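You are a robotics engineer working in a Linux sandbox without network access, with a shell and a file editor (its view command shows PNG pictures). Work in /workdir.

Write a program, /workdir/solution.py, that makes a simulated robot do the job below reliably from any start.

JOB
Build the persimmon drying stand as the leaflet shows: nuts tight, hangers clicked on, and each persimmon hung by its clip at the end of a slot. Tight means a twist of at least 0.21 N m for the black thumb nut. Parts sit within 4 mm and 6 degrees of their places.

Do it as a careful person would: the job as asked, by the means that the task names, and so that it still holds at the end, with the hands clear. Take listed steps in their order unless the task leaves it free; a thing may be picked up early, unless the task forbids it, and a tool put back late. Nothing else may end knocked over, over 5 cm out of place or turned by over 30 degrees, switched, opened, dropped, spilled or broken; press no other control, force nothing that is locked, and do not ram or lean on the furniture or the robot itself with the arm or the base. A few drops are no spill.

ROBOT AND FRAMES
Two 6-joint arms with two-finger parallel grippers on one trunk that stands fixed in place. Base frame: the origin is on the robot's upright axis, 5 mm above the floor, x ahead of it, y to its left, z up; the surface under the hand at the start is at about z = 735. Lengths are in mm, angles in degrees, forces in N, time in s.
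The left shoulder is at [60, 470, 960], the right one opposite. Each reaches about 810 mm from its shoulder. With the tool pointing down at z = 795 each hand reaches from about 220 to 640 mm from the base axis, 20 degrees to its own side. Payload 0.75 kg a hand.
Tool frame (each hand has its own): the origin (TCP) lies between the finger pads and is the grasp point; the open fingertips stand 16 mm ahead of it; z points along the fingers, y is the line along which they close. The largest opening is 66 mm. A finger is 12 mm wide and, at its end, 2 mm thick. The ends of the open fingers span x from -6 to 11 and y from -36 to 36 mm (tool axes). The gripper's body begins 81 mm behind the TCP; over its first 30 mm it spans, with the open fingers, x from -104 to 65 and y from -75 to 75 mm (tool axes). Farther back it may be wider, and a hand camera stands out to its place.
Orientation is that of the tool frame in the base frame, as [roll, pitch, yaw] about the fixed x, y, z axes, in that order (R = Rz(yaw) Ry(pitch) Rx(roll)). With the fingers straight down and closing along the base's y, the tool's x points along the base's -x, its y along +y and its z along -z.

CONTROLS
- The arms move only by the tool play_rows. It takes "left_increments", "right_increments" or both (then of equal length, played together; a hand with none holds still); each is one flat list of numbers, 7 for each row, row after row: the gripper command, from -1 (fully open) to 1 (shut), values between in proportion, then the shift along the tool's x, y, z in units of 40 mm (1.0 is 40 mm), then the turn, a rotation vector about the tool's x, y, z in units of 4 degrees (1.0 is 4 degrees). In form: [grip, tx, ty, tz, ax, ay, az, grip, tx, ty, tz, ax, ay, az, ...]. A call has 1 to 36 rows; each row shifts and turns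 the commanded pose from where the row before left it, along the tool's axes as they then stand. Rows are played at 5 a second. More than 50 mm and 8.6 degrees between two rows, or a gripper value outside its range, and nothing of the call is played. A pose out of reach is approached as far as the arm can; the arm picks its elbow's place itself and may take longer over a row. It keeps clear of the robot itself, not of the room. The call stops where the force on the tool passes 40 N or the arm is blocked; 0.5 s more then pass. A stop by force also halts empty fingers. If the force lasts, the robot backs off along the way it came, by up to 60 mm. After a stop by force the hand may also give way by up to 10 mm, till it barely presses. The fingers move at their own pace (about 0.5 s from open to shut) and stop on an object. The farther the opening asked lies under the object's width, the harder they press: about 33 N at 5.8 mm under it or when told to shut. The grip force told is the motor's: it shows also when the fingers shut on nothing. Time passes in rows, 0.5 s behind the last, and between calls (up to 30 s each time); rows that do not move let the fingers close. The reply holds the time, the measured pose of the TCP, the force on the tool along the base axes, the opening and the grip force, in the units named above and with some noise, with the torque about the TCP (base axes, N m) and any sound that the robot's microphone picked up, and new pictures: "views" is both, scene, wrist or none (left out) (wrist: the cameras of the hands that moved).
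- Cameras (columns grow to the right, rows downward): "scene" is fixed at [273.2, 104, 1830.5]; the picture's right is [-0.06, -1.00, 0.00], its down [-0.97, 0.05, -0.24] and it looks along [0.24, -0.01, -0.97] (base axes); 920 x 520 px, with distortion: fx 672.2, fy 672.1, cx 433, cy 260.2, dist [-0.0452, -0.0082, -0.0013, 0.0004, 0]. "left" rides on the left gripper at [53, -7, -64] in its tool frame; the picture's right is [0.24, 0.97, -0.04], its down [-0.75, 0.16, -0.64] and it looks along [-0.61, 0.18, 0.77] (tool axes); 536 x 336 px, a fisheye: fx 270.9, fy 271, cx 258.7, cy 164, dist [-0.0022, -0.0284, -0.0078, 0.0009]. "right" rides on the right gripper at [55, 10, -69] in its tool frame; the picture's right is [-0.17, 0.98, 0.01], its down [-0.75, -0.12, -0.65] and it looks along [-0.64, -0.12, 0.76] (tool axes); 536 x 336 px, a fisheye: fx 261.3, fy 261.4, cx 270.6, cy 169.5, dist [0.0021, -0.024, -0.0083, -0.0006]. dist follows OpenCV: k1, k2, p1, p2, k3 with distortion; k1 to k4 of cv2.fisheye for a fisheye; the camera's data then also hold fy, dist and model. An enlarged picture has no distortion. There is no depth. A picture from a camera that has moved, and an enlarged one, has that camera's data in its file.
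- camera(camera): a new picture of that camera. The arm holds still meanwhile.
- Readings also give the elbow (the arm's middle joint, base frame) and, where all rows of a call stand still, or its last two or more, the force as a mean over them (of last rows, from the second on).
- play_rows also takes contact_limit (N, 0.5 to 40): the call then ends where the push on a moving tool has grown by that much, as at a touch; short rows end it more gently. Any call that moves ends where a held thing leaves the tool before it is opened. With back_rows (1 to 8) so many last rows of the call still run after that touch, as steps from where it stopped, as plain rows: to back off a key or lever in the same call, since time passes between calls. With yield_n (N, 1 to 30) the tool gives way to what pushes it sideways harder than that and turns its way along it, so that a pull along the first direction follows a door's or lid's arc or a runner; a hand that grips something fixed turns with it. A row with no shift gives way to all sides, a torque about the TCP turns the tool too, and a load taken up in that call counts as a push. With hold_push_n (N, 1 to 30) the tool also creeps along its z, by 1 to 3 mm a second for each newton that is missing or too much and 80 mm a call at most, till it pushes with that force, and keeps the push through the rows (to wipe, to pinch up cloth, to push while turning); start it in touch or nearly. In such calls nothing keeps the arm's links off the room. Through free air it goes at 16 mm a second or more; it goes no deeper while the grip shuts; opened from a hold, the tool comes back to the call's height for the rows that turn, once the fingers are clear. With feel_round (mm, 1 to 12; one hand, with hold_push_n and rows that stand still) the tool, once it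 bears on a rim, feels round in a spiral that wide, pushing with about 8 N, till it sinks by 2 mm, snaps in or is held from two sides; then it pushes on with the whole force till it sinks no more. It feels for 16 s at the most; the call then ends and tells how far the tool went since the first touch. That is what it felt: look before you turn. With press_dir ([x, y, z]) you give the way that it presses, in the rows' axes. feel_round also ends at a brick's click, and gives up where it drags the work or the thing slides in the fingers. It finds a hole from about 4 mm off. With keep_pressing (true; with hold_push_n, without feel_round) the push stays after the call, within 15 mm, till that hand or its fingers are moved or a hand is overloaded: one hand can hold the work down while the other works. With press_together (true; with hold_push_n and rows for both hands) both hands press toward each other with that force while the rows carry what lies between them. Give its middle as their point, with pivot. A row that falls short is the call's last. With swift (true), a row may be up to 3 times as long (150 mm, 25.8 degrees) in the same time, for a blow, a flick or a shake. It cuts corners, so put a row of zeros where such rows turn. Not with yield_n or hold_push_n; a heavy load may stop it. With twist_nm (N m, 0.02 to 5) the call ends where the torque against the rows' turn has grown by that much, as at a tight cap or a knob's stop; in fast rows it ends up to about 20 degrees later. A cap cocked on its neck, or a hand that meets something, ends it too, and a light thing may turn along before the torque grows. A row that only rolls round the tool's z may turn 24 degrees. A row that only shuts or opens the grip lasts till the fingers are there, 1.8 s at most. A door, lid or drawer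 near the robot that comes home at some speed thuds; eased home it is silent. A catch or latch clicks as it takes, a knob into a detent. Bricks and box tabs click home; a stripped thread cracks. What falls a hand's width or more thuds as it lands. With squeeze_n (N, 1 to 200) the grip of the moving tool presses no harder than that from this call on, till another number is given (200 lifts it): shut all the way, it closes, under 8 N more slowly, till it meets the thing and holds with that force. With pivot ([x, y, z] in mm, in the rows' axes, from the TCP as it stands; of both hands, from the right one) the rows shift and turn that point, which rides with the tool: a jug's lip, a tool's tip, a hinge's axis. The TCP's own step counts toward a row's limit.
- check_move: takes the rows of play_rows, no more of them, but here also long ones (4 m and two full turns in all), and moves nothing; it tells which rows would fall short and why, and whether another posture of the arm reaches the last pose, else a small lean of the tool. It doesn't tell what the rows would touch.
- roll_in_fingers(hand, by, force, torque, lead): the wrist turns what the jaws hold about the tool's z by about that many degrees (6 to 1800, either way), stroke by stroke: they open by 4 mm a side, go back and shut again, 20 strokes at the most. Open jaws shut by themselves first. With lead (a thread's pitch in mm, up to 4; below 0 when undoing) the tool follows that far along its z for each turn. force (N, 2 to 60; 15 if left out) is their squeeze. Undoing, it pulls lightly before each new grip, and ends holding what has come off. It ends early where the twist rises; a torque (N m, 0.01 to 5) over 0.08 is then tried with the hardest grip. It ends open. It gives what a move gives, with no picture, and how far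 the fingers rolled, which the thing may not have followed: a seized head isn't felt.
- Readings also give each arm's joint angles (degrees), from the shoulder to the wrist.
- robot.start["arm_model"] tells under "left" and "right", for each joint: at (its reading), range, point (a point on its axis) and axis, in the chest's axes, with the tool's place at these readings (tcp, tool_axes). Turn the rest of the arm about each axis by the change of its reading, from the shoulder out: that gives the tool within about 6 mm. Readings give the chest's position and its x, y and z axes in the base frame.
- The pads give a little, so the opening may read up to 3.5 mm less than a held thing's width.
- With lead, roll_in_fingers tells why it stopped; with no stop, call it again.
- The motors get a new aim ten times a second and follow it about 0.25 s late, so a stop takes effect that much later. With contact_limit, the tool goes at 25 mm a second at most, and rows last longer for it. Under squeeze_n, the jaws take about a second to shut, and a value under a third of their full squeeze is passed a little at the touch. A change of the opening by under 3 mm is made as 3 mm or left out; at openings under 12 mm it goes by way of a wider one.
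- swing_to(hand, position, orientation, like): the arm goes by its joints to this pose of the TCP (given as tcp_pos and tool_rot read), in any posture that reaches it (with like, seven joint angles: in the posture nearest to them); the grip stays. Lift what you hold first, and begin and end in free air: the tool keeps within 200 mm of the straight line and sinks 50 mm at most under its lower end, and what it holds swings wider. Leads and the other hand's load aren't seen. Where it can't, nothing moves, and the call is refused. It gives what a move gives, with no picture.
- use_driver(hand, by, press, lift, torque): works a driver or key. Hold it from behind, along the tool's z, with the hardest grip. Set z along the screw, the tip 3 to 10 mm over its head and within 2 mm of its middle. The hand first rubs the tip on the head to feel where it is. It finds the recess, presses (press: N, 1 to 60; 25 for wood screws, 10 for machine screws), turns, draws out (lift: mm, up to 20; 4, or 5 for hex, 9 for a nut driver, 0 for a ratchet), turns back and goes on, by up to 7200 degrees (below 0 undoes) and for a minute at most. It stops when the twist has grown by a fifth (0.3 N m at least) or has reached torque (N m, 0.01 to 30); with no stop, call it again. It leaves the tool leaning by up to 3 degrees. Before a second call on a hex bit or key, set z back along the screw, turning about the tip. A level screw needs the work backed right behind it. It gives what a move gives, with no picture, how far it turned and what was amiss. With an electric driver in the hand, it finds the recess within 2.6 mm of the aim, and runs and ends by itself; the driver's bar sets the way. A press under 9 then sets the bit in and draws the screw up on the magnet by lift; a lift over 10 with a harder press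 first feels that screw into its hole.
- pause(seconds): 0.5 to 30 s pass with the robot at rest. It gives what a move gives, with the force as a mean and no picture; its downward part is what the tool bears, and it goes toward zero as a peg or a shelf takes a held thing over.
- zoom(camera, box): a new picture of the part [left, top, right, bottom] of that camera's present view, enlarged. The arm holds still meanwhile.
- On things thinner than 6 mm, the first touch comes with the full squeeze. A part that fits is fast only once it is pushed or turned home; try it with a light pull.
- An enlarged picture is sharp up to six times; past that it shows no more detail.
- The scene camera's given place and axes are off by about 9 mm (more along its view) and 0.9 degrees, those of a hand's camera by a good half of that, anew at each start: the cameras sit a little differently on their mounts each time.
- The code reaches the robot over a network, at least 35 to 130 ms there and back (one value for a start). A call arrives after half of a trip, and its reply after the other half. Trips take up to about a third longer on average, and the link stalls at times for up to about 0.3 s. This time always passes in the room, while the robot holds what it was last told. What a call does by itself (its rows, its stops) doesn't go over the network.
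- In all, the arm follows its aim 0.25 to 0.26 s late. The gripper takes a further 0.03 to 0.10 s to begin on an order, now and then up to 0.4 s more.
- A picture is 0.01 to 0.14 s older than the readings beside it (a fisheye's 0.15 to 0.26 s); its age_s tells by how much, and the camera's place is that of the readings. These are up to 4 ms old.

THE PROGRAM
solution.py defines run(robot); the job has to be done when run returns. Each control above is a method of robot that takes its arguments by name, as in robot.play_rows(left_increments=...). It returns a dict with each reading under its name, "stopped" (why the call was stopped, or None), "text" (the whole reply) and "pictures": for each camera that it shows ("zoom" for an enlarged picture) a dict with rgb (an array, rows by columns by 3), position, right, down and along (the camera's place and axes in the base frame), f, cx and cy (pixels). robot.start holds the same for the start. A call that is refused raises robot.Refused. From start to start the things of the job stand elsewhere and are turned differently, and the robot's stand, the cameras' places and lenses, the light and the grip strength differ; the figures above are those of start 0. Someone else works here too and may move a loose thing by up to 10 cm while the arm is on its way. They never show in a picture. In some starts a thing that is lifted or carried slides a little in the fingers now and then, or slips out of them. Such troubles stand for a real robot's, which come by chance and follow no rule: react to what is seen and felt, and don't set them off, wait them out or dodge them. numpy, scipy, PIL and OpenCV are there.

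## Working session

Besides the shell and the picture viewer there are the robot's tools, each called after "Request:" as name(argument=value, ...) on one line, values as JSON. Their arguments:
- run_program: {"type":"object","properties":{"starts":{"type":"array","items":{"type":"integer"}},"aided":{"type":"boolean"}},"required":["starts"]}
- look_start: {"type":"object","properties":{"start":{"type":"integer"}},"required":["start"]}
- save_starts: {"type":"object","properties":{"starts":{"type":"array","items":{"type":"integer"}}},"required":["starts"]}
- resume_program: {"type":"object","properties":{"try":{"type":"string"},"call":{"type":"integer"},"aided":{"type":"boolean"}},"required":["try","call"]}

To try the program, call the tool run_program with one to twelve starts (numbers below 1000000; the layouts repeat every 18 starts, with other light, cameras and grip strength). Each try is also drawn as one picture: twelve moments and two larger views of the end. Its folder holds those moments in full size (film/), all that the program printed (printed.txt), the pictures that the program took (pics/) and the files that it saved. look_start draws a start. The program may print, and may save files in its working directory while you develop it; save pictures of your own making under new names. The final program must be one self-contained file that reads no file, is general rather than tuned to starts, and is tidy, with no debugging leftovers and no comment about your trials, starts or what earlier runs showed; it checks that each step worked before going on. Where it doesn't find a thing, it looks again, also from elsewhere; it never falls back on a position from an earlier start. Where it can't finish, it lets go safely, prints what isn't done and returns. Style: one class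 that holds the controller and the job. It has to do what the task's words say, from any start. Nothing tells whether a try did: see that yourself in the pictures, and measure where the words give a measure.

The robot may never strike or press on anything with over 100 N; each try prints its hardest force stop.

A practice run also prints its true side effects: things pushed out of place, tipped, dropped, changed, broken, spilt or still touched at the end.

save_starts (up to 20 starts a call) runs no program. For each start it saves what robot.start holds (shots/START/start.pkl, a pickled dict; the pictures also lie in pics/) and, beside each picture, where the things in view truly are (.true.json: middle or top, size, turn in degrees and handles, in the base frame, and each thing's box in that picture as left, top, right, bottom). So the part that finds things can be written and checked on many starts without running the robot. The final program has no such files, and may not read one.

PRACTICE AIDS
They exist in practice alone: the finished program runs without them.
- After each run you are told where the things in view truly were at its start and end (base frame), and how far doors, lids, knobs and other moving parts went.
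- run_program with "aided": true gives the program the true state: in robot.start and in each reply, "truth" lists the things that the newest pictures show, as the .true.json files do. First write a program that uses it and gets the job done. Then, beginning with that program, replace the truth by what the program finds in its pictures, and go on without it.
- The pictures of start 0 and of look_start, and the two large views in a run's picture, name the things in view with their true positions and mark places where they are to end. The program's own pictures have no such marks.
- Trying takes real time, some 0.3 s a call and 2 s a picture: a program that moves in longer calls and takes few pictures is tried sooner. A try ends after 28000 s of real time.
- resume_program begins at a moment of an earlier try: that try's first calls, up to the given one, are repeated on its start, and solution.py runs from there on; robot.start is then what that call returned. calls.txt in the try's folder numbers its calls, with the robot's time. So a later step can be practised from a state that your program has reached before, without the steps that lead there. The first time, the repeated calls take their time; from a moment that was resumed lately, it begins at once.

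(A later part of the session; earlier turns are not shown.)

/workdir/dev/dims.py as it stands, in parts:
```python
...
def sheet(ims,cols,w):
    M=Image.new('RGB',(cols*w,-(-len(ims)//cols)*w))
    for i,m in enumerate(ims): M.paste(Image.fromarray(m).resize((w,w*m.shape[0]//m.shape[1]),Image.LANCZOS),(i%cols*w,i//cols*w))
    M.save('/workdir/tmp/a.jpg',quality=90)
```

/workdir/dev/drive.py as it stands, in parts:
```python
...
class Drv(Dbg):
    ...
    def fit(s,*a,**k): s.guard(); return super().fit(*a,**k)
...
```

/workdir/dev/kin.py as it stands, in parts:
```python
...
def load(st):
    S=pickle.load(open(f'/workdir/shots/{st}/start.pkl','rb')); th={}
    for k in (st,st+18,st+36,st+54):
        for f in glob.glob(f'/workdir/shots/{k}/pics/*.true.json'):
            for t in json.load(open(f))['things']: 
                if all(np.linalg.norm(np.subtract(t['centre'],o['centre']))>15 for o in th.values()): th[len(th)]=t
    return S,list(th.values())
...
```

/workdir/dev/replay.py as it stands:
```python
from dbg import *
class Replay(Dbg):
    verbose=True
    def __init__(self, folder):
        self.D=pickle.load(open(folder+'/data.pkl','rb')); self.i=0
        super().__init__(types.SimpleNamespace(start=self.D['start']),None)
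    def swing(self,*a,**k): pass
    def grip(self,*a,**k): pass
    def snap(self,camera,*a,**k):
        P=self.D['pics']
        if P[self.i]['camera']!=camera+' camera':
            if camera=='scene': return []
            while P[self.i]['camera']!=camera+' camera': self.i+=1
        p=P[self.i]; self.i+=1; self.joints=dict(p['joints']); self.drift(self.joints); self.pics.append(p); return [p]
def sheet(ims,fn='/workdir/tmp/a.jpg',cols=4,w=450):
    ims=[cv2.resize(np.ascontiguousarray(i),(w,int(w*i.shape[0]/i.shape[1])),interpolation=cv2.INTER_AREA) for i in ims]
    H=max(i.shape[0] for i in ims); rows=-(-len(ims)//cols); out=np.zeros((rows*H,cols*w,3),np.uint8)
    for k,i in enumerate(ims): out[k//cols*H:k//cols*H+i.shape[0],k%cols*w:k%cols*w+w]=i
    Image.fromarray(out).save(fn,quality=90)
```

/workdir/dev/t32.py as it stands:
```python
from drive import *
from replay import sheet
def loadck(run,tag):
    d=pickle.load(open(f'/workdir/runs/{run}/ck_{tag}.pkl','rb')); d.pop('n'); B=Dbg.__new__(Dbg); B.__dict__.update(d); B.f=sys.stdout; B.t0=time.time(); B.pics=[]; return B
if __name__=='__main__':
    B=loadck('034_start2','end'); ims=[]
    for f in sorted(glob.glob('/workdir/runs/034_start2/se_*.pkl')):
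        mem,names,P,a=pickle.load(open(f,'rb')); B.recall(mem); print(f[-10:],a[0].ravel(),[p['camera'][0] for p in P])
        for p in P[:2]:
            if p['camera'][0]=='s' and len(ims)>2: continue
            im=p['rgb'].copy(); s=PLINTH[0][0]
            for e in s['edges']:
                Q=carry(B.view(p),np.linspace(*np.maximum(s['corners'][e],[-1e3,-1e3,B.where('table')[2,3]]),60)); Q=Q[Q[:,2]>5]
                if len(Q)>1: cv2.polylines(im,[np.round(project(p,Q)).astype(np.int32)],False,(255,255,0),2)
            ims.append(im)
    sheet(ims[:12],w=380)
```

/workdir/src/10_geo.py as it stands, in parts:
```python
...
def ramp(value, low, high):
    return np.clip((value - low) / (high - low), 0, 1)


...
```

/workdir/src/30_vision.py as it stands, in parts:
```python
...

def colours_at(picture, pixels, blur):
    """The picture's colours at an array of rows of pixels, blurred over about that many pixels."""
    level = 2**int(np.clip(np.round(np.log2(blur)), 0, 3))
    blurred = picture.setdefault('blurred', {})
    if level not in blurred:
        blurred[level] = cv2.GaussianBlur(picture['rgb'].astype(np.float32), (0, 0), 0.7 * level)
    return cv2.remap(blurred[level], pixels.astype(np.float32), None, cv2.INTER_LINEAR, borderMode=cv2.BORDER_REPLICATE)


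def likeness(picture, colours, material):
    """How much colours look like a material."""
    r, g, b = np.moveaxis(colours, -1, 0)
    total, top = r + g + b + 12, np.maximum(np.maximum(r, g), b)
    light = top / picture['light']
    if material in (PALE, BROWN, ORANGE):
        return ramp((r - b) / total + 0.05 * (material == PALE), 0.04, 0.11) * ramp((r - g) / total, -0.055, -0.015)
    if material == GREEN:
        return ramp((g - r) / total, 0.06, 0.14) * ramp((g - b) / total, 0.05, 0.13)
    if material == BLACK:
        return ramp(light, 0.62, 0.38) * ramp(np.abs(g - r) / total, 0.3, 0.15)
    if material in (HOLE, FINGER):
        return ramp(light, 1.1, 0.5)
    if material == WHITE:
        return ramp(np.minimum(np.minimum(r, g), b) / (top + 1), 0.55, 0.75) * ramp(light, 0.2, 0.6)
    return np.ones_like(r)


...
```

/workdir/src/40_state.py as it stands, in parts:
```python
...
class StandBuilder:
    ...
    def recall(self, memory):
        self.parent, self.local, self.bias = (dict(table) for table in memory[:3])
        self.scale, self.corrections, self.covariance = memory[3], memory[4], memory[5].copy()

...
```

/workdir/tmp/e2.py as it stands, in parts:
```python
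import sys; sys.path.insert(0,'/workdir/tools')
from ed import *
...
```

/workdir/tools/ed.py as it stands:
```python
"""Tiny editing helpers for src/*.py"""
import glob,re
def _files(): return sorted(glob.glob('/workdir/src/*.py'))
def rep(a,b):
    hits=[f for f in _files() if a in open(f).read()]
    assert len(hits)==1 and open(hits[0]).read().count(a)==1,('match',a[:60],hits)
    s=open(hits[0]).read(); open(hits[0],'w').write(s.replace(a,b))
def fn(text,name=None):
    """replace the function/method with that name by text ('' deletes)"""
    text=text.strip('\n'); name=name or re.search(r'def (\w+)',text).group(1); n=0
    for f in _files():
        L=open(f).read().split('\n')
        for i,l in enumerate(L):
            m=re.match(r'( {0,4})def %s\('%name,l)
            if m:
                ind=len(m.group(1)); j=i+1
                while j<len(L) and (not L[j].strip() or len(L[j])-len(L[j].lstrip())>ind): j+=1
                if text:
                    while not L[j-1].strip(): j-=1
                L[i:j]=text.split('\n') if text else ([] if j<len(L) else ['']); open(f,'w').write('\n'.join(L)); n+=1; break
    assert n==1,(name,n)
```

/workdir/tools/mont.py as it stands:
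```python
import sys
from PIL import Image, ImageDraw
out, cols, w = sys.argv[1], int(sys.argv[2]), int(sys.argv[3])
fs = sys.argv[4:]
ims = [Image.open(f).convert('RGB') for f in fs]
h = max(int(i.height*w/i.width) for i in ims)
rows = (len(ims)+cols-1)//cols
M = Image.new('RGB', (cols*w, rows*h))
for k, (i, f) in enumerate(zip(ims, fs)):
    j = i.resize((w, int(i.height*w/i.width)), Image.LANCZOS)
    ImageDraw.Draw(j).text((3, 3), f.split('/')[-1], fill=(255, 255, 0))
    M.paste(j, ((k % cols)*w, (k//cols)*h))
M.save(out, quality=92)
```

Request:
run_program(starts=[1,3,4,7,8,9,11,12,13,14,15,17], aided=true)

```text
start 1: the simulator could not run this start; take another

start 3: the program ran to its end; ended at 720 s after 255 calls; force stops 0; side effects: ps post is still touched; picture: runs/035_start3/film.png
truly, at the start (base frame, mm): drying stand sole middle [596.0, -65.0, 754.0], turned -108.0 degrees; notched beam middle [375.0, -30.0, 752.0], turned -121.0 degrees; stand post middle [494.0, -320.0, 822.0], turned 75.0 degrees; stand post middle [553.0, -336.0, 822.0], turned 161.0 degrees; peeled persimmon middle [373.0, 181.0, 778.0], turned -103.0 degrees; peeled persimmon middle [482.0, 175.0, 778.0], turned -71.0 degrees; peeled persimmon middle [671.0, 149.0, 778.0], turned -94.0 degrees; peeled persimmon middle [496.0, 302.0, 778.0], turned -142.0 degrees; peeled persimmon middle [576.0, 272.0, 778.0], turned -69.0 degrees; peeled persimmon middle [702.0, 250.0, 778.0], turned -95.0 degrees; black thumb nut middle [426.0, -266.0, 749.0], turned -99.0 degrees; black thumb nut middle [299.0, -298.0, 749.0], turned -129.0 degrees; green fruit hanger middle [370.0, -451.0, 757.0], turned 24.0 degrees; green fruit hanger middle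 [455.0, -444.0, 757.0], turned 6.0 degrees; green fruit hanger middle [572.0, -494.0, 757.0], turned 37.0 degrees; post block middle [524.0, -328.0, 754.0], turned -105.0 degrees
truly, at the end (base frame, mm): drying stand sole middle [351.0, -2.0, 754.0], turned -90.0 degrees; notched beam middle [319.0, -33.0, 777.0], turned -90.0 degrees; stand post middle [352.0, -132.0, 822.0], turned -180.0 degrees; stand post middle [554.0, -336.0, 860.0], turned 161.0 degrees; peeled persimmon middle [351.0, 289.0, 778.0], turned -60.0 degrees; peeled persimmon middle [519.0, 432.0, 778.0], turned -72.0 degrees; peeled persimmon middle [671.0, 149.0, 778.0], turned -94.0 degrees; peeled persimmon middle [496.0, 302.0, 778.0], turned -142.0 degrees; peeled persimmon middle [576.0, 272.0, 778.0], turned -69.0 degrees; peeled persimmon middle [702.0, 250.0, 778.0], turned -95.0 degrees; black thumb nut middle [426.0, -266.0, 749.0], turned -99.0 degrees; black thumb nut middle [471.0, 73.0, 749.0], turned 179.0 degrees; green fruit hanger middle [370.0, -451.0, 757.0], turned 24.0 degrees; green fruit hanger middle [455.0, -444.0, 757.0], turned 6.0 degrees; green fruit hanger middle [572.0, -494.0, 757.0], turned 37.0 degrees; post block middle [524.0, -327.0, 754.0], turned -105.0 degrees

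start 4: the program ran to its end; ended at 725 s after 262 calls; force stops 0; side effects: the hand isn't clear of ps post; picture: runs/035_start4/film.png
truly, at the start (base frame, mm): drying stand sole middle [576.0, -50.0, 753.0], turned -81.0 degrees; notched beam middle [427.0, -115.0, 751.0], turned -70.0 degrees; stand post middle [673.0, -271.0, 820.0], turned 100.0 degrees; stand post middle [733.0, -262.0, 820.0], turned 98.0 degrees; peeled persimmon middle [369.0, 188.0, 776.0], turned -97.0 degrees; peeled persimmon middle [463.0, 172.0, 776.0], turned -81.0 degrees; peeled persimmon middle [552.0, 176.0, 776.0], turned -72.0 degrees; peeled persimmon middle [309.0, 257.0, 776.0], turned -53.0 degrees; peeled persimmon middle [385.0, 267.0, 776.0], turned -84.0 degrees; peeled persimmon middle [575.0, 326.0, 776.0], turned -68.0 degrees; black thumb nut middle [535.0, -265.0, 748.0], turned -57.0 degrees; black thumb nut middle [434.0, -338.0, 748.0], turned -51.0 degrees; green fruit hanger middle [571.0, -445.0, 756.0], turned 21.0 degrees; green fruit hanger middle [649.0, -402.0, 756.0], turned 11.0 degrees; green fruit hanger middle [759.0, -414.0, 756.0], turned 53.0 degrees; post block middle [703.0, -266.0, 753.0], turned -82.0 degrees
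truly, at the end (base frame, mm): drying stand sole middle [359.0, -4.0, 753.0], turned -90.0 degrees; notched beam middle [327.0, -21.0, 776.0], turned -91.0 degrees; stand post middle [360.0, -132.0, 820.0], turned 91.0 degrees; stand post middle [358.0, 125.0, 820.0], turned -180.0 degrees; peeled persimmon middle [454.0, 387.0, 776.0], turned -111.0 degrees; peeled persimmon middle [573.0, 458.0, 776.0], turned -67.0 degrees; peeled persimmon middle [552.0, 176.0, 776.0], turned -72.0 degrees; peeled persimmon middle [309.0, 257.0, 776.0], turned -53.0 degrees; peeled persimmon middle [385.0, 267.0, 776.0], turned -84.0 degrees; peeled persimmon middle [575.0, 326.0, 776.0], turned -68.0 degrees; black thumb nut middle [477.0, 71.0, 748.0], turned 109.0 degrees; black thumb nut middle [434.0, -338.0, 748.0], turned -51.0 degrees; green fruit hanger middle [571.0, -445.0, 756.0], turned 21.0 degrees; green fruit hanger middle [649.0, -402.0, 756.0], turned 11.0 degrees; green fruit hanger middle [759.0, -414.0, 756.0], turned 53.0 degrees; drying stand leaflet middle [815.0, 83.0, 873.0], turned -88.0 degrees

start 7: the program did not end by itself; ended at 111 s after 49 calls; force stops 0; side effects: none; picture: runs/035_start7/film.png
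truly, at the start (base frame, mm): drying stand sole middle [573.0, -14.0, 747.0], turned -95.0 degrees; notched beam middle [425.0, 7.0, 745.0], turned -99.0 degrees; stand post middle [509.0, -242.0, 820.0], turned 77.0 degrees; stand post middle [575.0, -256.0, 820.0], turned -99.0 degrees; peeled persimmon middle [345.0, 175.0, 773.0], turned -118.0 degrees; peeled persimmon middle [504.0, 230.0, 773.0], turned -112.0 degrees; peeled persimmon middle [639.0, 201.0, 773.0], turned -126.0 degrees; peeled persimmon middle [379.0, 349.0, 773.0], turned -55.0 degrees; peeled persimmon middle [509.0, 326.0, 773.0], turned -79.0 degrees; peeled persimmon middle [602.0, 345.0, 773.0], turned -108.0 degrees; black thumb nut middle [370.0, -193.0, 741.0], turned -60.0 degrees; black thumb nut middle [377.0, -296.0, 741.0], turned -118.0 degrees; green fruit hanger middle [452.0, -395.0, 750.0], turned -20.0 degrees; green fruit hanger middle [544.0, -384.0, 750.0], turned 6.0 degrees; green fruit hanger middle [685.0, -411.0, 750.0], turned 11.0 degrees; post block middle [542.0, -249.0, 747.0], turned -103.0 degrees
truly, at the end (base frame, mm): drying stand sole middle [573.0, -14.0, 747.0], turned -95.0 degrees; notched beam middle [425.0, 7.0, 745.0], turned -99.0 degrees; stand post middle [509.0, -242.0, 820.0], turned 77.0 degrees; stand post middle [575.0, -256.0, 820.0], turned -99.0 degrees; peeled persimmon middle [345.0, 175.0, 773.0], turned -118.0 degrees; peeled persimmon middle [504.0, 230.0, 773.0], turned -112.0 degrees; peeled persimmon middle [639.0, 201.0, 773.0], turned -126.0 degrees; peeled persimmon middle [379.0, 349.0, 773.0], turned -55.0 degrees; peeled persimmon middle [509.0, 326.0, 773.0], turned -79.0 degrees; peeled persimmon middle [602.0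, 345.0, 773.0], turned -108.0 degrees; black thumb nut middle [370.0, -193.0, 741.0], turned -60.0 degrees; black thumb nut middle [377.0, -296.0, 741.0], turned -118.0 degrees; green fruit hanger middle [452.0, -395.0, 750.0], turned -20.0 degrees; green fruit hanger middle [544.0, -384.0, 750.0], turned 6.0 degrees; green fruit hanger middle [685.0, -411.0, 750.0], turned 11.0 degrees

start 8: the program ran to its end; ended at 785 s after 264 calls; force stops 0; side effects: ps post is still touched; picture: runs/035_start8/film.png
truly, at the start (base frame, mm): drying stand sole middle [613.0, 58.0, 757.0], turned -77.0 degrees; notched beam middle [465.0, 51.0, 755.0], turned -86.0 degrees; stand post middle [525.0, -193.0, 829.0], turned 90.0 degrees; stand post middle [591.0, -193.0, 829.0], turned 90.0 degrees; peeled persimmon middle [367.0, 201.0, 782.0], turned -89.0 degrees; peeled persimmon middle [469.0, 284.0, 782.0], turned -97.0 degrees; peeled persimmon middle [554.0, 310.0, 782.0], turned -102.0 degrees; peeled persimmon middle [409.0, 386.0, 782.0], turned -95.0 degrees; peeled persimmon middle [510.0, 371.0, 782.0], turned -70.0 degrees; peeled persimmon middle [653.0, 403.0, 782.0], turned -83.0 degrees; black thumb nut middle [406.0, -109.0, 752.0], turned -85.0 degrees; black thumb nut middle [376.0, -206.0, 752.0], turned -74.0 degrees; green fruit hanger middle [480.0, -364.0, 760.0], turned -36.0 degrees; green fruit hanger middle [583.0, -324.0, 760.0], turned -8.0 degrees; green fruit hanger middle [704.0, -310.0, 760.0], turned 35.0 degrees; post block middle [558.0, -193.0, 757.0], turned -90.0 degrees
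truly, at the end (base frame, mm): drying stand sole middle [358.0, 3.0, 757.0], turned -91.0 degrees; notched beam middle [315.0, 38.0, 781.0], turned -90.0 degrees; stand post middle [356.0, -135.0, 829.0], turned 179.0 degrees; stand post middle [590.0, -194.0, 867.0], turned 90.0 degrees; peeled persimmon middle [285.0, 336.0, 782.0], turned 2.0 degrees; peeled persimmon middle [469.0, 284.0, 782.0], turned -97.0 degrees; peeled persimmon middle [554.0, 310.0, 782.0], turned -102.0 degrees; peeled persimmon middle [409.0, 386.0, 782.0], turned -95.0 degrees; peeled persimmon middle [510.0, 371.0, 782.0], turned -70.0 degrees; peeled persimmon middle [653.0, 403.0, 782.0], turned -83.0 degrees; black thumb nut middle [525.0, 505.0, 752.0], turned -36.0 degrees; black thumb nut middle [376.0, -206.0, 752.0], turned -74.0 degrees; green fruit hanger middle [480.0, -364.0, 760.0], turned -36.0 degrees; green fruit hanger middle [583.0, -324.0, 760.0], turned -8.0 degrees; green fruit hanger middle [704.0, -310.0, 760.0], turned 35.0 degrees; post block middle [558.0, -193.0, 757.0], turned -91.0 degrees

start 9: the program ran to its end; ended at 759 s after 273 calls; force stops 0; side effects: ps post is still touched; picture: runs/035_start9/film.png
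truly, at the start (base frame, mm): drying stand sole middle [596.0, 46.0, 753.0], turned -86.0 degrees; notched beam middle [450.0, 68.0, 751.0], turned -90.0 degrees; stand post middle [560.0, -197.0, 829.0], turned 77.0 degrees; stand post middle [627.0, -213.0, 829.0], turned 72.0 degrees; peeled persimmon middle [381.0, 161.0, 780.0], turned -55.0 degrees; peeled persimmon middle [482.0, 291.0, 780.0], turned -71.0 degrees; peeled persimmon middle [586.0, 301.0, 780.0], turned -79.0 degrees; peeled persimmon middle [347.0, 257.0, 780.0], turned -110.0 degrees; peeled persimmon middle [493.0, 415.0, 780.0], turned -47.0 degrees; peeled persimmon middle [619.0, 371.0, 780.0], turned -72.0 degrees; black thumb nut middle [376.0, -201.0, 748.0], turned -91.0 degrees; black thumb nut middle [451.0, -270.0, 748.0], turned -68.0 degrees; green fruit hanger middle [515.0, -338.0, 757.0], turned -7.0 degrees; green fruit hanger middle [573.0, -347.0, 757.0], turned -2.0 degrees; green fruit hanger middle [727.0, -312.0, 757.0], turned -10.0 degrees; post block middle [594.0, -205.0, 753.0], turned -103.0 degrees
truly, at the end (base frame, mm): drying stand sole middle [356.0, 33.0, 753.0], turned -87.0 degrees; notched beam middle [292.0, 30.0, 779.0], turned -87.0 degrees; stand post middle [363.0, -111.0, 829.0], turned 93.0 degrees; stand post middle [626.0, -214.0, 867.0], turned 73.0 degrees; peeled persimmon middle [375.0, 509.0, 780.0], turned -15.0 degrees; peeled persimmon middle [482.0, 291.0, 780.0], turned -71.0 degrees; peeled persimmon middle [586.0, 301.0, 780.0], turned -79.0 degrees; peeled persimmon middle [352.0, 366.0, 780.0], turned -110.0 degrees; peeled persimmon middle [493.0, 415.0, 780.0], turned -47.0 degrees; peeled persimmon middle [619.0,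 371.0, 780.0], turned -72.0 degrees; black thumb nut middle [376.0, -201.0, 748.0], turned -91.0 degrees; black thumb nut middle [496.0, 77.0, 748.0], turned 0.0 degrees; green fruit hanger middle [515.0, -338.0, 757.0], turned -7.0 degrees; green fruit hanger middle [573.0, -347.0, 757.0], turned -2.0 degrees; green fruit hanger middle [727.0, -312.0, 757.0], turned -10.0 degrees; post block middle [593.0, -206.0, 753.0], turned -104.0 degrees

start 11: the simulator could not run this start; take another

start 12: the program ran to its end; ended at 792 s after 271 calls; force stops 0; side effects: none; picture: runs/035_start12/film.png
truly, at the start (base frame, mm): drying stand sole middle [610.0, 43.0, 753.0], turned -88.0 degrees; notched beam middle [486.0, 31.0, 751.0], turned -92.0 degrees; stand post middle [548.0, -174.0, 820.0], turned 71.0 degrees; stand post middle [606.0, -192.0, 820.0], turned 165.0 degrees; peeled persimmon middle [353.0, 296.0, 777.0], turned -80.0 degrees; peeled persimmon middle [442.0, 317.0, 777.0], turned -109.0 degrees; peeled persimmon middle [572.0, 313.0, 777.0], turned -61.0 degrees; peeled persimmon middle [360.0, 406.0, 777.0], turned -80.0 degrees; peeled persimmon middle [647.0, 309.0, 777.0], turned -95.0 degrees; peeled persimmon middle [543.0, 399.0, 777.0], turned -88.0 degrees; black thumb nut middle [490.0, -166.0, 749.0], turned -68.0 degrees; black thumb nut middle [447.0, -188.0, 749.0], turned -60.0 degrees; green fruit hanger middle [351.0, -211.0, 757.0], turned 17.0 degrees; green fruit hanger middle [538.0, -344.0, 757.0], turned -5.0 degrees; green fruit hanger middle [606.0, -343.0, 757.0], turned 12.0 degrees; post block middle [577.0, -183.0, 753.0], turned -107.0 degrees
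truly, at the end (base frame, mm): drying stand sole middle [364.0, 34.0, 753.0], turned -90.0 degrees; notched beam middle [364.0, 33.0, 876.0], turned -90.0 degrees; stand post middle [365.0, -94.0, 820.0], turned 90.0 degrees; stand post middle [363.0, 162.0, 820.0], turned -180.0 degrees; peeled persimmon middle [353.0, 296.0, 777.0], turned -80.0 degrees; peeled persimmon middle [442.0, 317.0, 777.0], turned -109.0 degrees; peeled persimmon middle [572.0, 313.0, 777.0], turned -61.0 degrees; peeled persimmon middle [360.0, 406.0, 777.0], turned -80.0 degrees; peeled persimmon middle [647.0, 309.0, 777.0], turned -95.0 degrees; peeled persimmon middle [543.0, 399.0, 777.0], turned -88.0 degrees; black thumb nut middle [481.0, 50.0, 749.0], turned 73.0 degrees; black thumb nut middle [447.0, -188.0, 749.0], turned -60.0 degrees; green fruit hanger middle [351.0, -211.0, 757.0], turned 17.0 degrees; green fruit hanger middle [538.0, -344.0, 757.0], turned -5.0 degrees; green fruit hanger middle [606.0, -343.0, 757.0], turned 12.0 degrees; post block middle [577.0, -184.0, 753.0], turned -108.0 degrees

start 13: the simulator could not run this start; take another

start 14: the simulator could not run this start; take another

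start 15: the simulator could not run this start; take another

start 17: the simulator could not run this start; take another
```

```bash
cd /workdir; cat > tools/sum <<'EOF'
#!/bin/bash
# sum RUN : troubles and last step of each start
for d in /workdir/runs/$1*; do echo "== ${d##*/} last: $(grep -o 'CK [a-z]*_*[-0-9_]* ' $d/log.txt | grep -v -E 'trouble|end' | tail -1) $(tail -1 $d/log.txt | cut -c1-12)"; grep -E "TROUBLE|FOUND|LOAD|ENDED|Error|MISSING|^  File|\] plan" $d/log.txt | sed 's/.*\[ *[0-9]* *\([0-9]*\)\] \([A-Zp]\)/\1 \2/; s/the arm was stopped: stopped in//; s/; the commanded pose is now the measured one//' | cut -c1-150; done
EOF
chmod +x tools/sum; tools/sum 035
```

```text
== 035_start1 last: CK sole  post 2@88r:0
414 plan nut 2 False 0.26
414 plan nut 2 False 0.04
430 TROUBLE the nut 2 is not where it was
458 FOUND beam [323.2 27.9 764.3] 0.01 [-1.8 -1.1 -1.3 0.1 0.0]
497 FOUND nut 2 [259.7 -288.6 737.5] 0.0 [-3.3 -1.6 -1.3 -0.6 0.0]
540 plan nut 1 False 0.03
590 plan nut 1 False 0.01
== 035_start11 last: CK sole  post 2@96r:0
539 plan nut 1 False 0.01
554 TROUBLE the nut 1 is not where it was
594 FOUND nut 1 [259.8 -311.5 742.2] 0.01 [3.8 1.5 -0.2 -4.3 0.0]
594 plan nut 1 False 0.01
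610 TROUBLE the nut 1 is not where it was
645 FOUND nut 1 [259.8 -311.6 742.1] 0.01 [3.8 1.4 -0.3 -4.5 0.0]
645 plan nut 1 False 0.01
== 035_start12 last: CK post_1  [2806   790]
334 plan nut 2 False 0.03
619 TROUBLE the beam is not where it was
647 FOUND beam [327.8 61.9 764.6] 0.01 [-5.2 -2.1 -1.0 -0.6 0.0]
790 ENDED watchdog
== 035_start13 last:  
== 035_start14 last:  
== 035_start15 last:  
== 035_start17 last: CK survey  [2376   649]
482 TROUBLE the sole did not follow the fingers
519 FOUND sole [459.1 54.9 732.4] 0.09 [1.1 -1.1 0.0 -0.2 0.1]
574 FOUND beam [355.7 -31.9 768.7] 164.95 [25.9 -67.7 -8.4 0.1 148.9]
574 plan beam False 0.07
574 TROUBLE the beam cannot be moved
612 plan beam False 0.0
612 TROUBLE the beam cannot be moved
624 plan beam False 0.0
624 TROUBLE the beam cannot be moved
637 plan beam False 0.0
637 TROUBLE the beam cannot be moved
649 plan beam False 0.0
649 TROUBLE the beam cannot be moved
== 035_start3 last: CK post_-1  [2772   690]
338 TROUBLE the sole is not where it was
489 plan nut 1 False 0.01
570 TROUBLE the place for the post 2 is not to be seen
582 LOAD post 2 True [0.0 0.1 -0.2] tilt 0.73 [3.1 1.0 0.7 -0.6 -0.3]
602 FOUND beam [323.2 -32.2 785.5] 175.67 [5.0 0.7 -2.1 -0.6 175.7]
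690 ENDED watchdog
== 035_start4 last: CK post_-1  [2833   724]
261 TROUBLE the beam is not where it was
292 FOUND beam [370.5 -86.2 739.3] 0.06 [-0.5 -0.2 -1.2 0.4 0.1]
468 plan nut 2 False 0.02
724 ENDED watchdog
== 035_start7 last:  
== 035_start8 last: CK post_-1  [2799   784]
409 plan nut 2 False 0.03
426 TROUBLE the nut 2 is not where it was
464 FOUND nut 2 [330.7 -311.8 742.9] 0.02 [-0.3 0.2 -0.9 0.1 0.0]
464 plan nut 2 False 0.01
487 TROUBLE the nut 2 is not where it was
528 FOUND nut 2 [330.9 -311.7 742.9] 0.02 [-0.1 0.3 -0.9 0.1 0.0]
528 plan nut 2 False 0.02
581 plan nut 2 False 0.01
784 ENDED watchdog
== 035_start9 last: CK post_-1  [2819   758]
290 TROUBLE the sole is not where it was
379 TROUBLE the sole is not where it was
552 plan nut 1 False 0.02
758 ENDED watchdog
```

```bash
cd /workdir; free -m; cat /sys/fs/cgroup/memory.max /sys/fs/cgroup/memory.events /sys/fs/cgroup/cpu.max 2>/dev/null | tr '\n' ' '; df -h /workdir | tail -1; du -sh runs; for k in 3 7 12; do cat runs/035_start$k/printed.txt | tail -3 | cut -c1-200; grep -o "\[ *[0-9]* *[0-9]*\] CK.*" runs/035_start$k/log.txt | tr '\n' ' '; echo; done; for k in 1 11 12 3 8 9; do grep -B1 "TROUBLE" runs/035_start$k/log.txt | grep -v -E "TROUBLE|^--" | sed "s/^/$k: /" | cut -c1-120; done; grep -B8 -m1 TROUBLE runs/035_start17/log.txt | cut -c1-200
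```

```text
               total        used        free      shared  buff/cache   available
Mem:            3984         351        2990          13         870        3633
Swap:              0           0           0
/dev/vda        252G  8.0G   74G  10% /
6.3G	runs
[1808   134] CK survey 49 [1990   338] CK trouble122 122 [2198   532] CK sole 176 [2229   570] CK trouble191 191 [2350   662] CK post_-1 244 [2772   690] CK end 255 

[1829   170] CK survey 49 [2078   429] CK sole 119 [2150   504] CK post_-1 161 [2238   599] CK post_1 209 [2251   619] CK trouble213 213 [2806   790] CK end 271 
1: nut 2@57r:0.00 nut 2@57r:0.00 [2147   430] look
11: nut 1@69r:0.00 nut 1@69r:0.00 [2173   554] look
11: nut 1@79r:0.00 nut 1@79r:0.00 [2227   610] look
12: beam@67l:0.00 beam@67l:0.00 [2251   619] look
3: sole@53r:0.00 sole@53r:0.00 [1990   338] look
3: post 2@75r,76l:0.83 post 2@75r,76l:0.00 sole@75r,76l:0.00 sole@75r,76l:0.00 [2229   570] look post 2 d[-0.1 0.1 -0.1]
8: nut 2@57r:0.00 nut 2@57r:0.00 [2098   426] look
8: nut 2@67r:0.00 nut 2@67r:0.00 [2159   487] look
9: sole@53r:0.00 sole@53r:0.00 [1974   290] look
9: sole@62r:0.00 sole@62r:0.00 [2075   379] look
beam@59l:0.87 beam@59l:0.00 [2015   352] look beam d[-0.0 -0.0 0.1]0.1 e[2.2 -0.0 -0.3 -0.3 -0.8]
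[2020   358] settle 2 [0.4 -1.4 -4.7] [-0.5 0.5 -0.8] 0.55
beam@60l,61r,62s:0.91 beam@60l,61r,62s:0.00 [2030   363] look beam d[-0.4 -0.1 -1.3]0.7 e[1.5 -2.2 -0.8 0.1 0.6]
sole@63l:0.89 sole@63l:0.00 [2093   423] look sole d[-0.2 0.4 0.0]0.4 e[1.7 -1.2 -0.1 -0.2 0.1]
sole@64r:0.84 sole@64r:0.00 [2095   423] look sole d[0.2 0.5 0.0]0.0 e[1.9 -0.7 -0.1 -0.2 0.1]
[2145   458] settle 1 [-0.0 -0.6 -3.6] [-0.4 0.4 -0.8] 0.62
[2152   465] settle 1 [0.7 1.3 -0.0] [0.4 0.6 0.2] 0.18
sole@65s,66l,67r:0.00 sole@65s,66l,67r:0.00 beam@65s,66l,67r:0.00 beam@65s,66l,67r:0.00 [2172   482] look
[2172   482] TROUBLE the sole did not follow the fingers
```

```bash
cd /workdir; r=runs/035_start; python3 tools/mont.py tmp/a.jpg 4 390 ${r}1/ov_057.jpg ${r}11/ov_069.jpg ${r}8/ov_057.jpg ${r}12/ov_067.jpg ${r}3/ov_053.jpg ${r}3/ov_075.jpg ${r}3/ov_076.jpg ${r}9/ov_053.jpg; python3 -c "
from PIL import Image; print(Image.open('${r}1/ov_057.jpg').size)"
```

```text
(536, 536)
```

View /workdir/tmp/a.jpg

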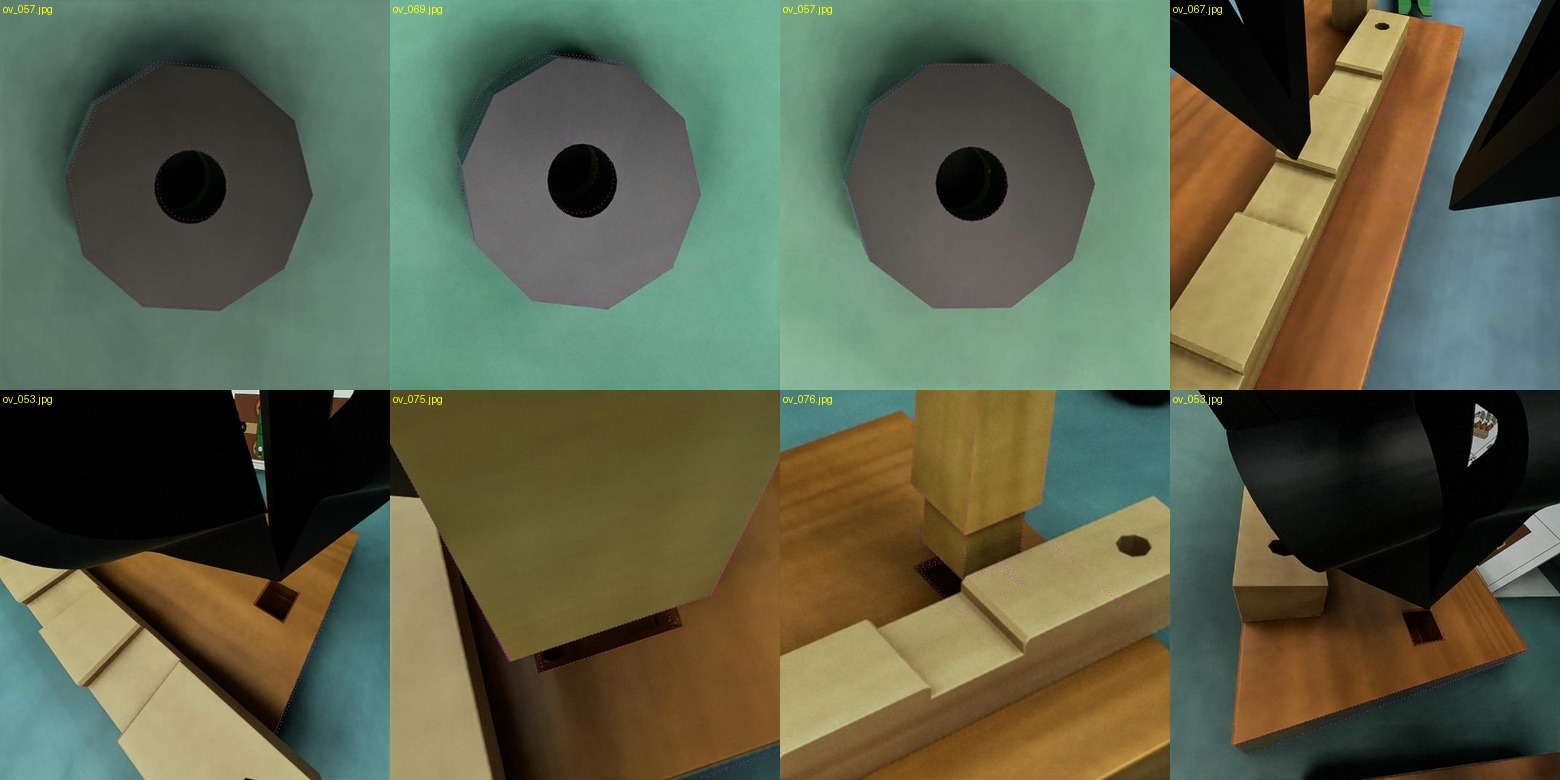

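```bash
cd /workdir; cat > tmp/e3.py <<'EOF'
import sys; sys.path.insert(0,'/workdir/tools')
from ed import *
fn('''
def colours_at(picture, pixels, blur):
    """The picture's colours at an array of rows of pixels, blurred over about that many pixels."""
    level = 2**int(np.clip(np.round(np.log2(blur)), 0, 3))
    blurred, stride = picture.setdefault('blurred', {}), max(level // 2, 1)
    if level not in blurred:
        blurred[level] = cv2.GaussianBlur(picture['rgb'], (0, 0), 0.7 * level)[::stride, ::stride].copy()
    where = (pixels / stride).astype(np.float32)
    return cv2.remap(blurred[level], where, None, cv2.INTER_LINEAR, borderMode=cv2.BORDER_REPLICATE).astype(np.float32)
''')
rep('''        return ramp(light, 0.62, 0.38) * ramp(np.abs(g - r) / total, 0.3, 0.15)
''','''        glossy = ramp(np.abs(r - g) / total, 0.05, 0.03) * ramp(np.abs(b - g) / total, 0.05, 0.03) * ramp(light, 1.1, 0.9)
        return np.maximum(ramp(light, 0.62, 0.38) * ramp(np.abs(g - r) / total, 0.3, 0.15), 0.8 * glossy)
''')
rep("    return np.clip((value - low) / (high - low), 0, 1)","    return np.minimum(np.maximum((value - low) / (high - low), 0), 1)")
EOF
python3 tmp/e3.py; cd dev; cat > lk.py <<'EOF'
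"""lk.py run:id[:name] ... : refit a logged look, draw met (green) and unmet (red) marks"""
from t32 import *
import core
def refit(run,i,name=None,least=.05):
    tag=sorted(glob.glob(f'/workdir/runs/{run}/ck_*.pkl'))[0].split('ck_')[-1][:-4]
    C=loadck(run,tag); mem,n,P=pickle.load(open(f'/workdir/runs/{run}/lk_{int(i):03d}.pkl','rb')); C.recall(mem); C.quiet=1; name=[x for x in n if x.startswith(name or '')][0]
    rec=[]; last={}; o,m=core.outline,core.match_edges
    def o2(p,*a,**k):
        r=o(p,*a,**k)
        if len(r['points'])>=12: rec.append((p,r))
        return r
    def m2(*a):
        r=m(*a); last.update(met=r[2],rec=list(rec),state=r[0]); rec.clear(); return r
    core.outline,core.match_edges=o2,m2; q=C.fit([name],P,least=least); core.outline,core.match_edges=o,m
    ims=[]; k=0
    for p,r in last.get('rec',[]):
        im=p['rgb'].copy(); met=last['met'][k:k+len(r['points'])]; k+=len(met)
        for (u,v),g,s in zip(r['pixels'],met,r['sides']): cv2.circle(im,(int(u),int(v)),2 if s[0]!=s[1] else 1,(int(255*(1-g)),int(255*g),255*int(g<.2)),-1)
        ims.append(im[::-1,::-1])
    print(run,i,name,round(q,2),round(float(last['state']@last['state']),1) if last else None,(C.local[name]-mem[1][name])[:3,3].round(1)); return ims
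if __name__=='__main__': sheet([im for a in sys.argv[1:] for im in refit(*a.split(':'))],w=390)
EOF
python3 lk.py 035_start3:53 035_start9:53 035_start3:75:sole 035_start1:57 035_start11:69 035_start8:57; cd ..; for k in 1 3 4 8 9 12; do grep -E "beam@.*s,.*l,.*r" runs/035_start$k/log.txt | head -1 | sed 's/e\[[^]]*\]//g' | cut -c1-200; done
```

```text
035_start3 53 sole 0.28 0.4 [ 0.1  0.3 -0. ]
035_start9 53 sole 0.48 0.3 [-0.5 -0.   0. ]
035_start3 75 sole 0.49 17.8 [ 0.2  1.  -0. ]
035_start1 57 nut 2 0.51 0.5 [-0.3  0.   0.3]
035_start11 69 nut 1 0.61 0.5 [-0.1 -0.7  0.2]
035_start8 57 nut 2 0.65 0.6 [ 0.1 -0.1  0.5]
sole@54s,55l,56r:0.78 sole@54s,55l,56r:0.00 beam@54s,55l,56r:0.00 beam@54s,55l,56r:0.00 [2137   414] look sole d[3.6 2.5 -0.1]0.7 
sole@63s,64l,65r:0.70 sole@63s,64l,65r:0.00 beam@63s,64l,65r:0.00 beam@63s,64l,65r:0.00 [2164   489] look sole d[2.7 -1.9 -0.0]0.4 
sole@64s,65l,66r:0.79 sole@64s,65l,66r:0.00 beam@64s,65l,66r:0.00 beam@64s,65l,66r:0.00 [2199   468] look sole d[5.6 -3.2 -0.1]0.2 
sole@54s,55l,56r:0.82 sole@54s,55l,56r:0.00 beam@54s,55l,56r:0.91 beam@54s,55l,56r:0.00 [2087   409] look sole d[6.3 3.4 -0.1]0.1  beam d[2.7 -25.1 -0.1]1.1 
sole@72s,73l,74r:0.81 sole@72s,73l,74r:0.00 beam@72s,73l,74r:0.82 beam@72s,73l,74r:0.00 [2222   516] look sole d[4.6 -1.7 -0.2]1.0  beam d[-0.5 -28.7 -0.3]2.8 
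sole@42s,43l,44r:0.83 sole@42s,43l,44r:0.00 beam@42s,43l,44r:0.00 beam@42s,43l,44r:0.00 [1983   334] look sole d[3.1 1.6 -0.1]0.0 
```

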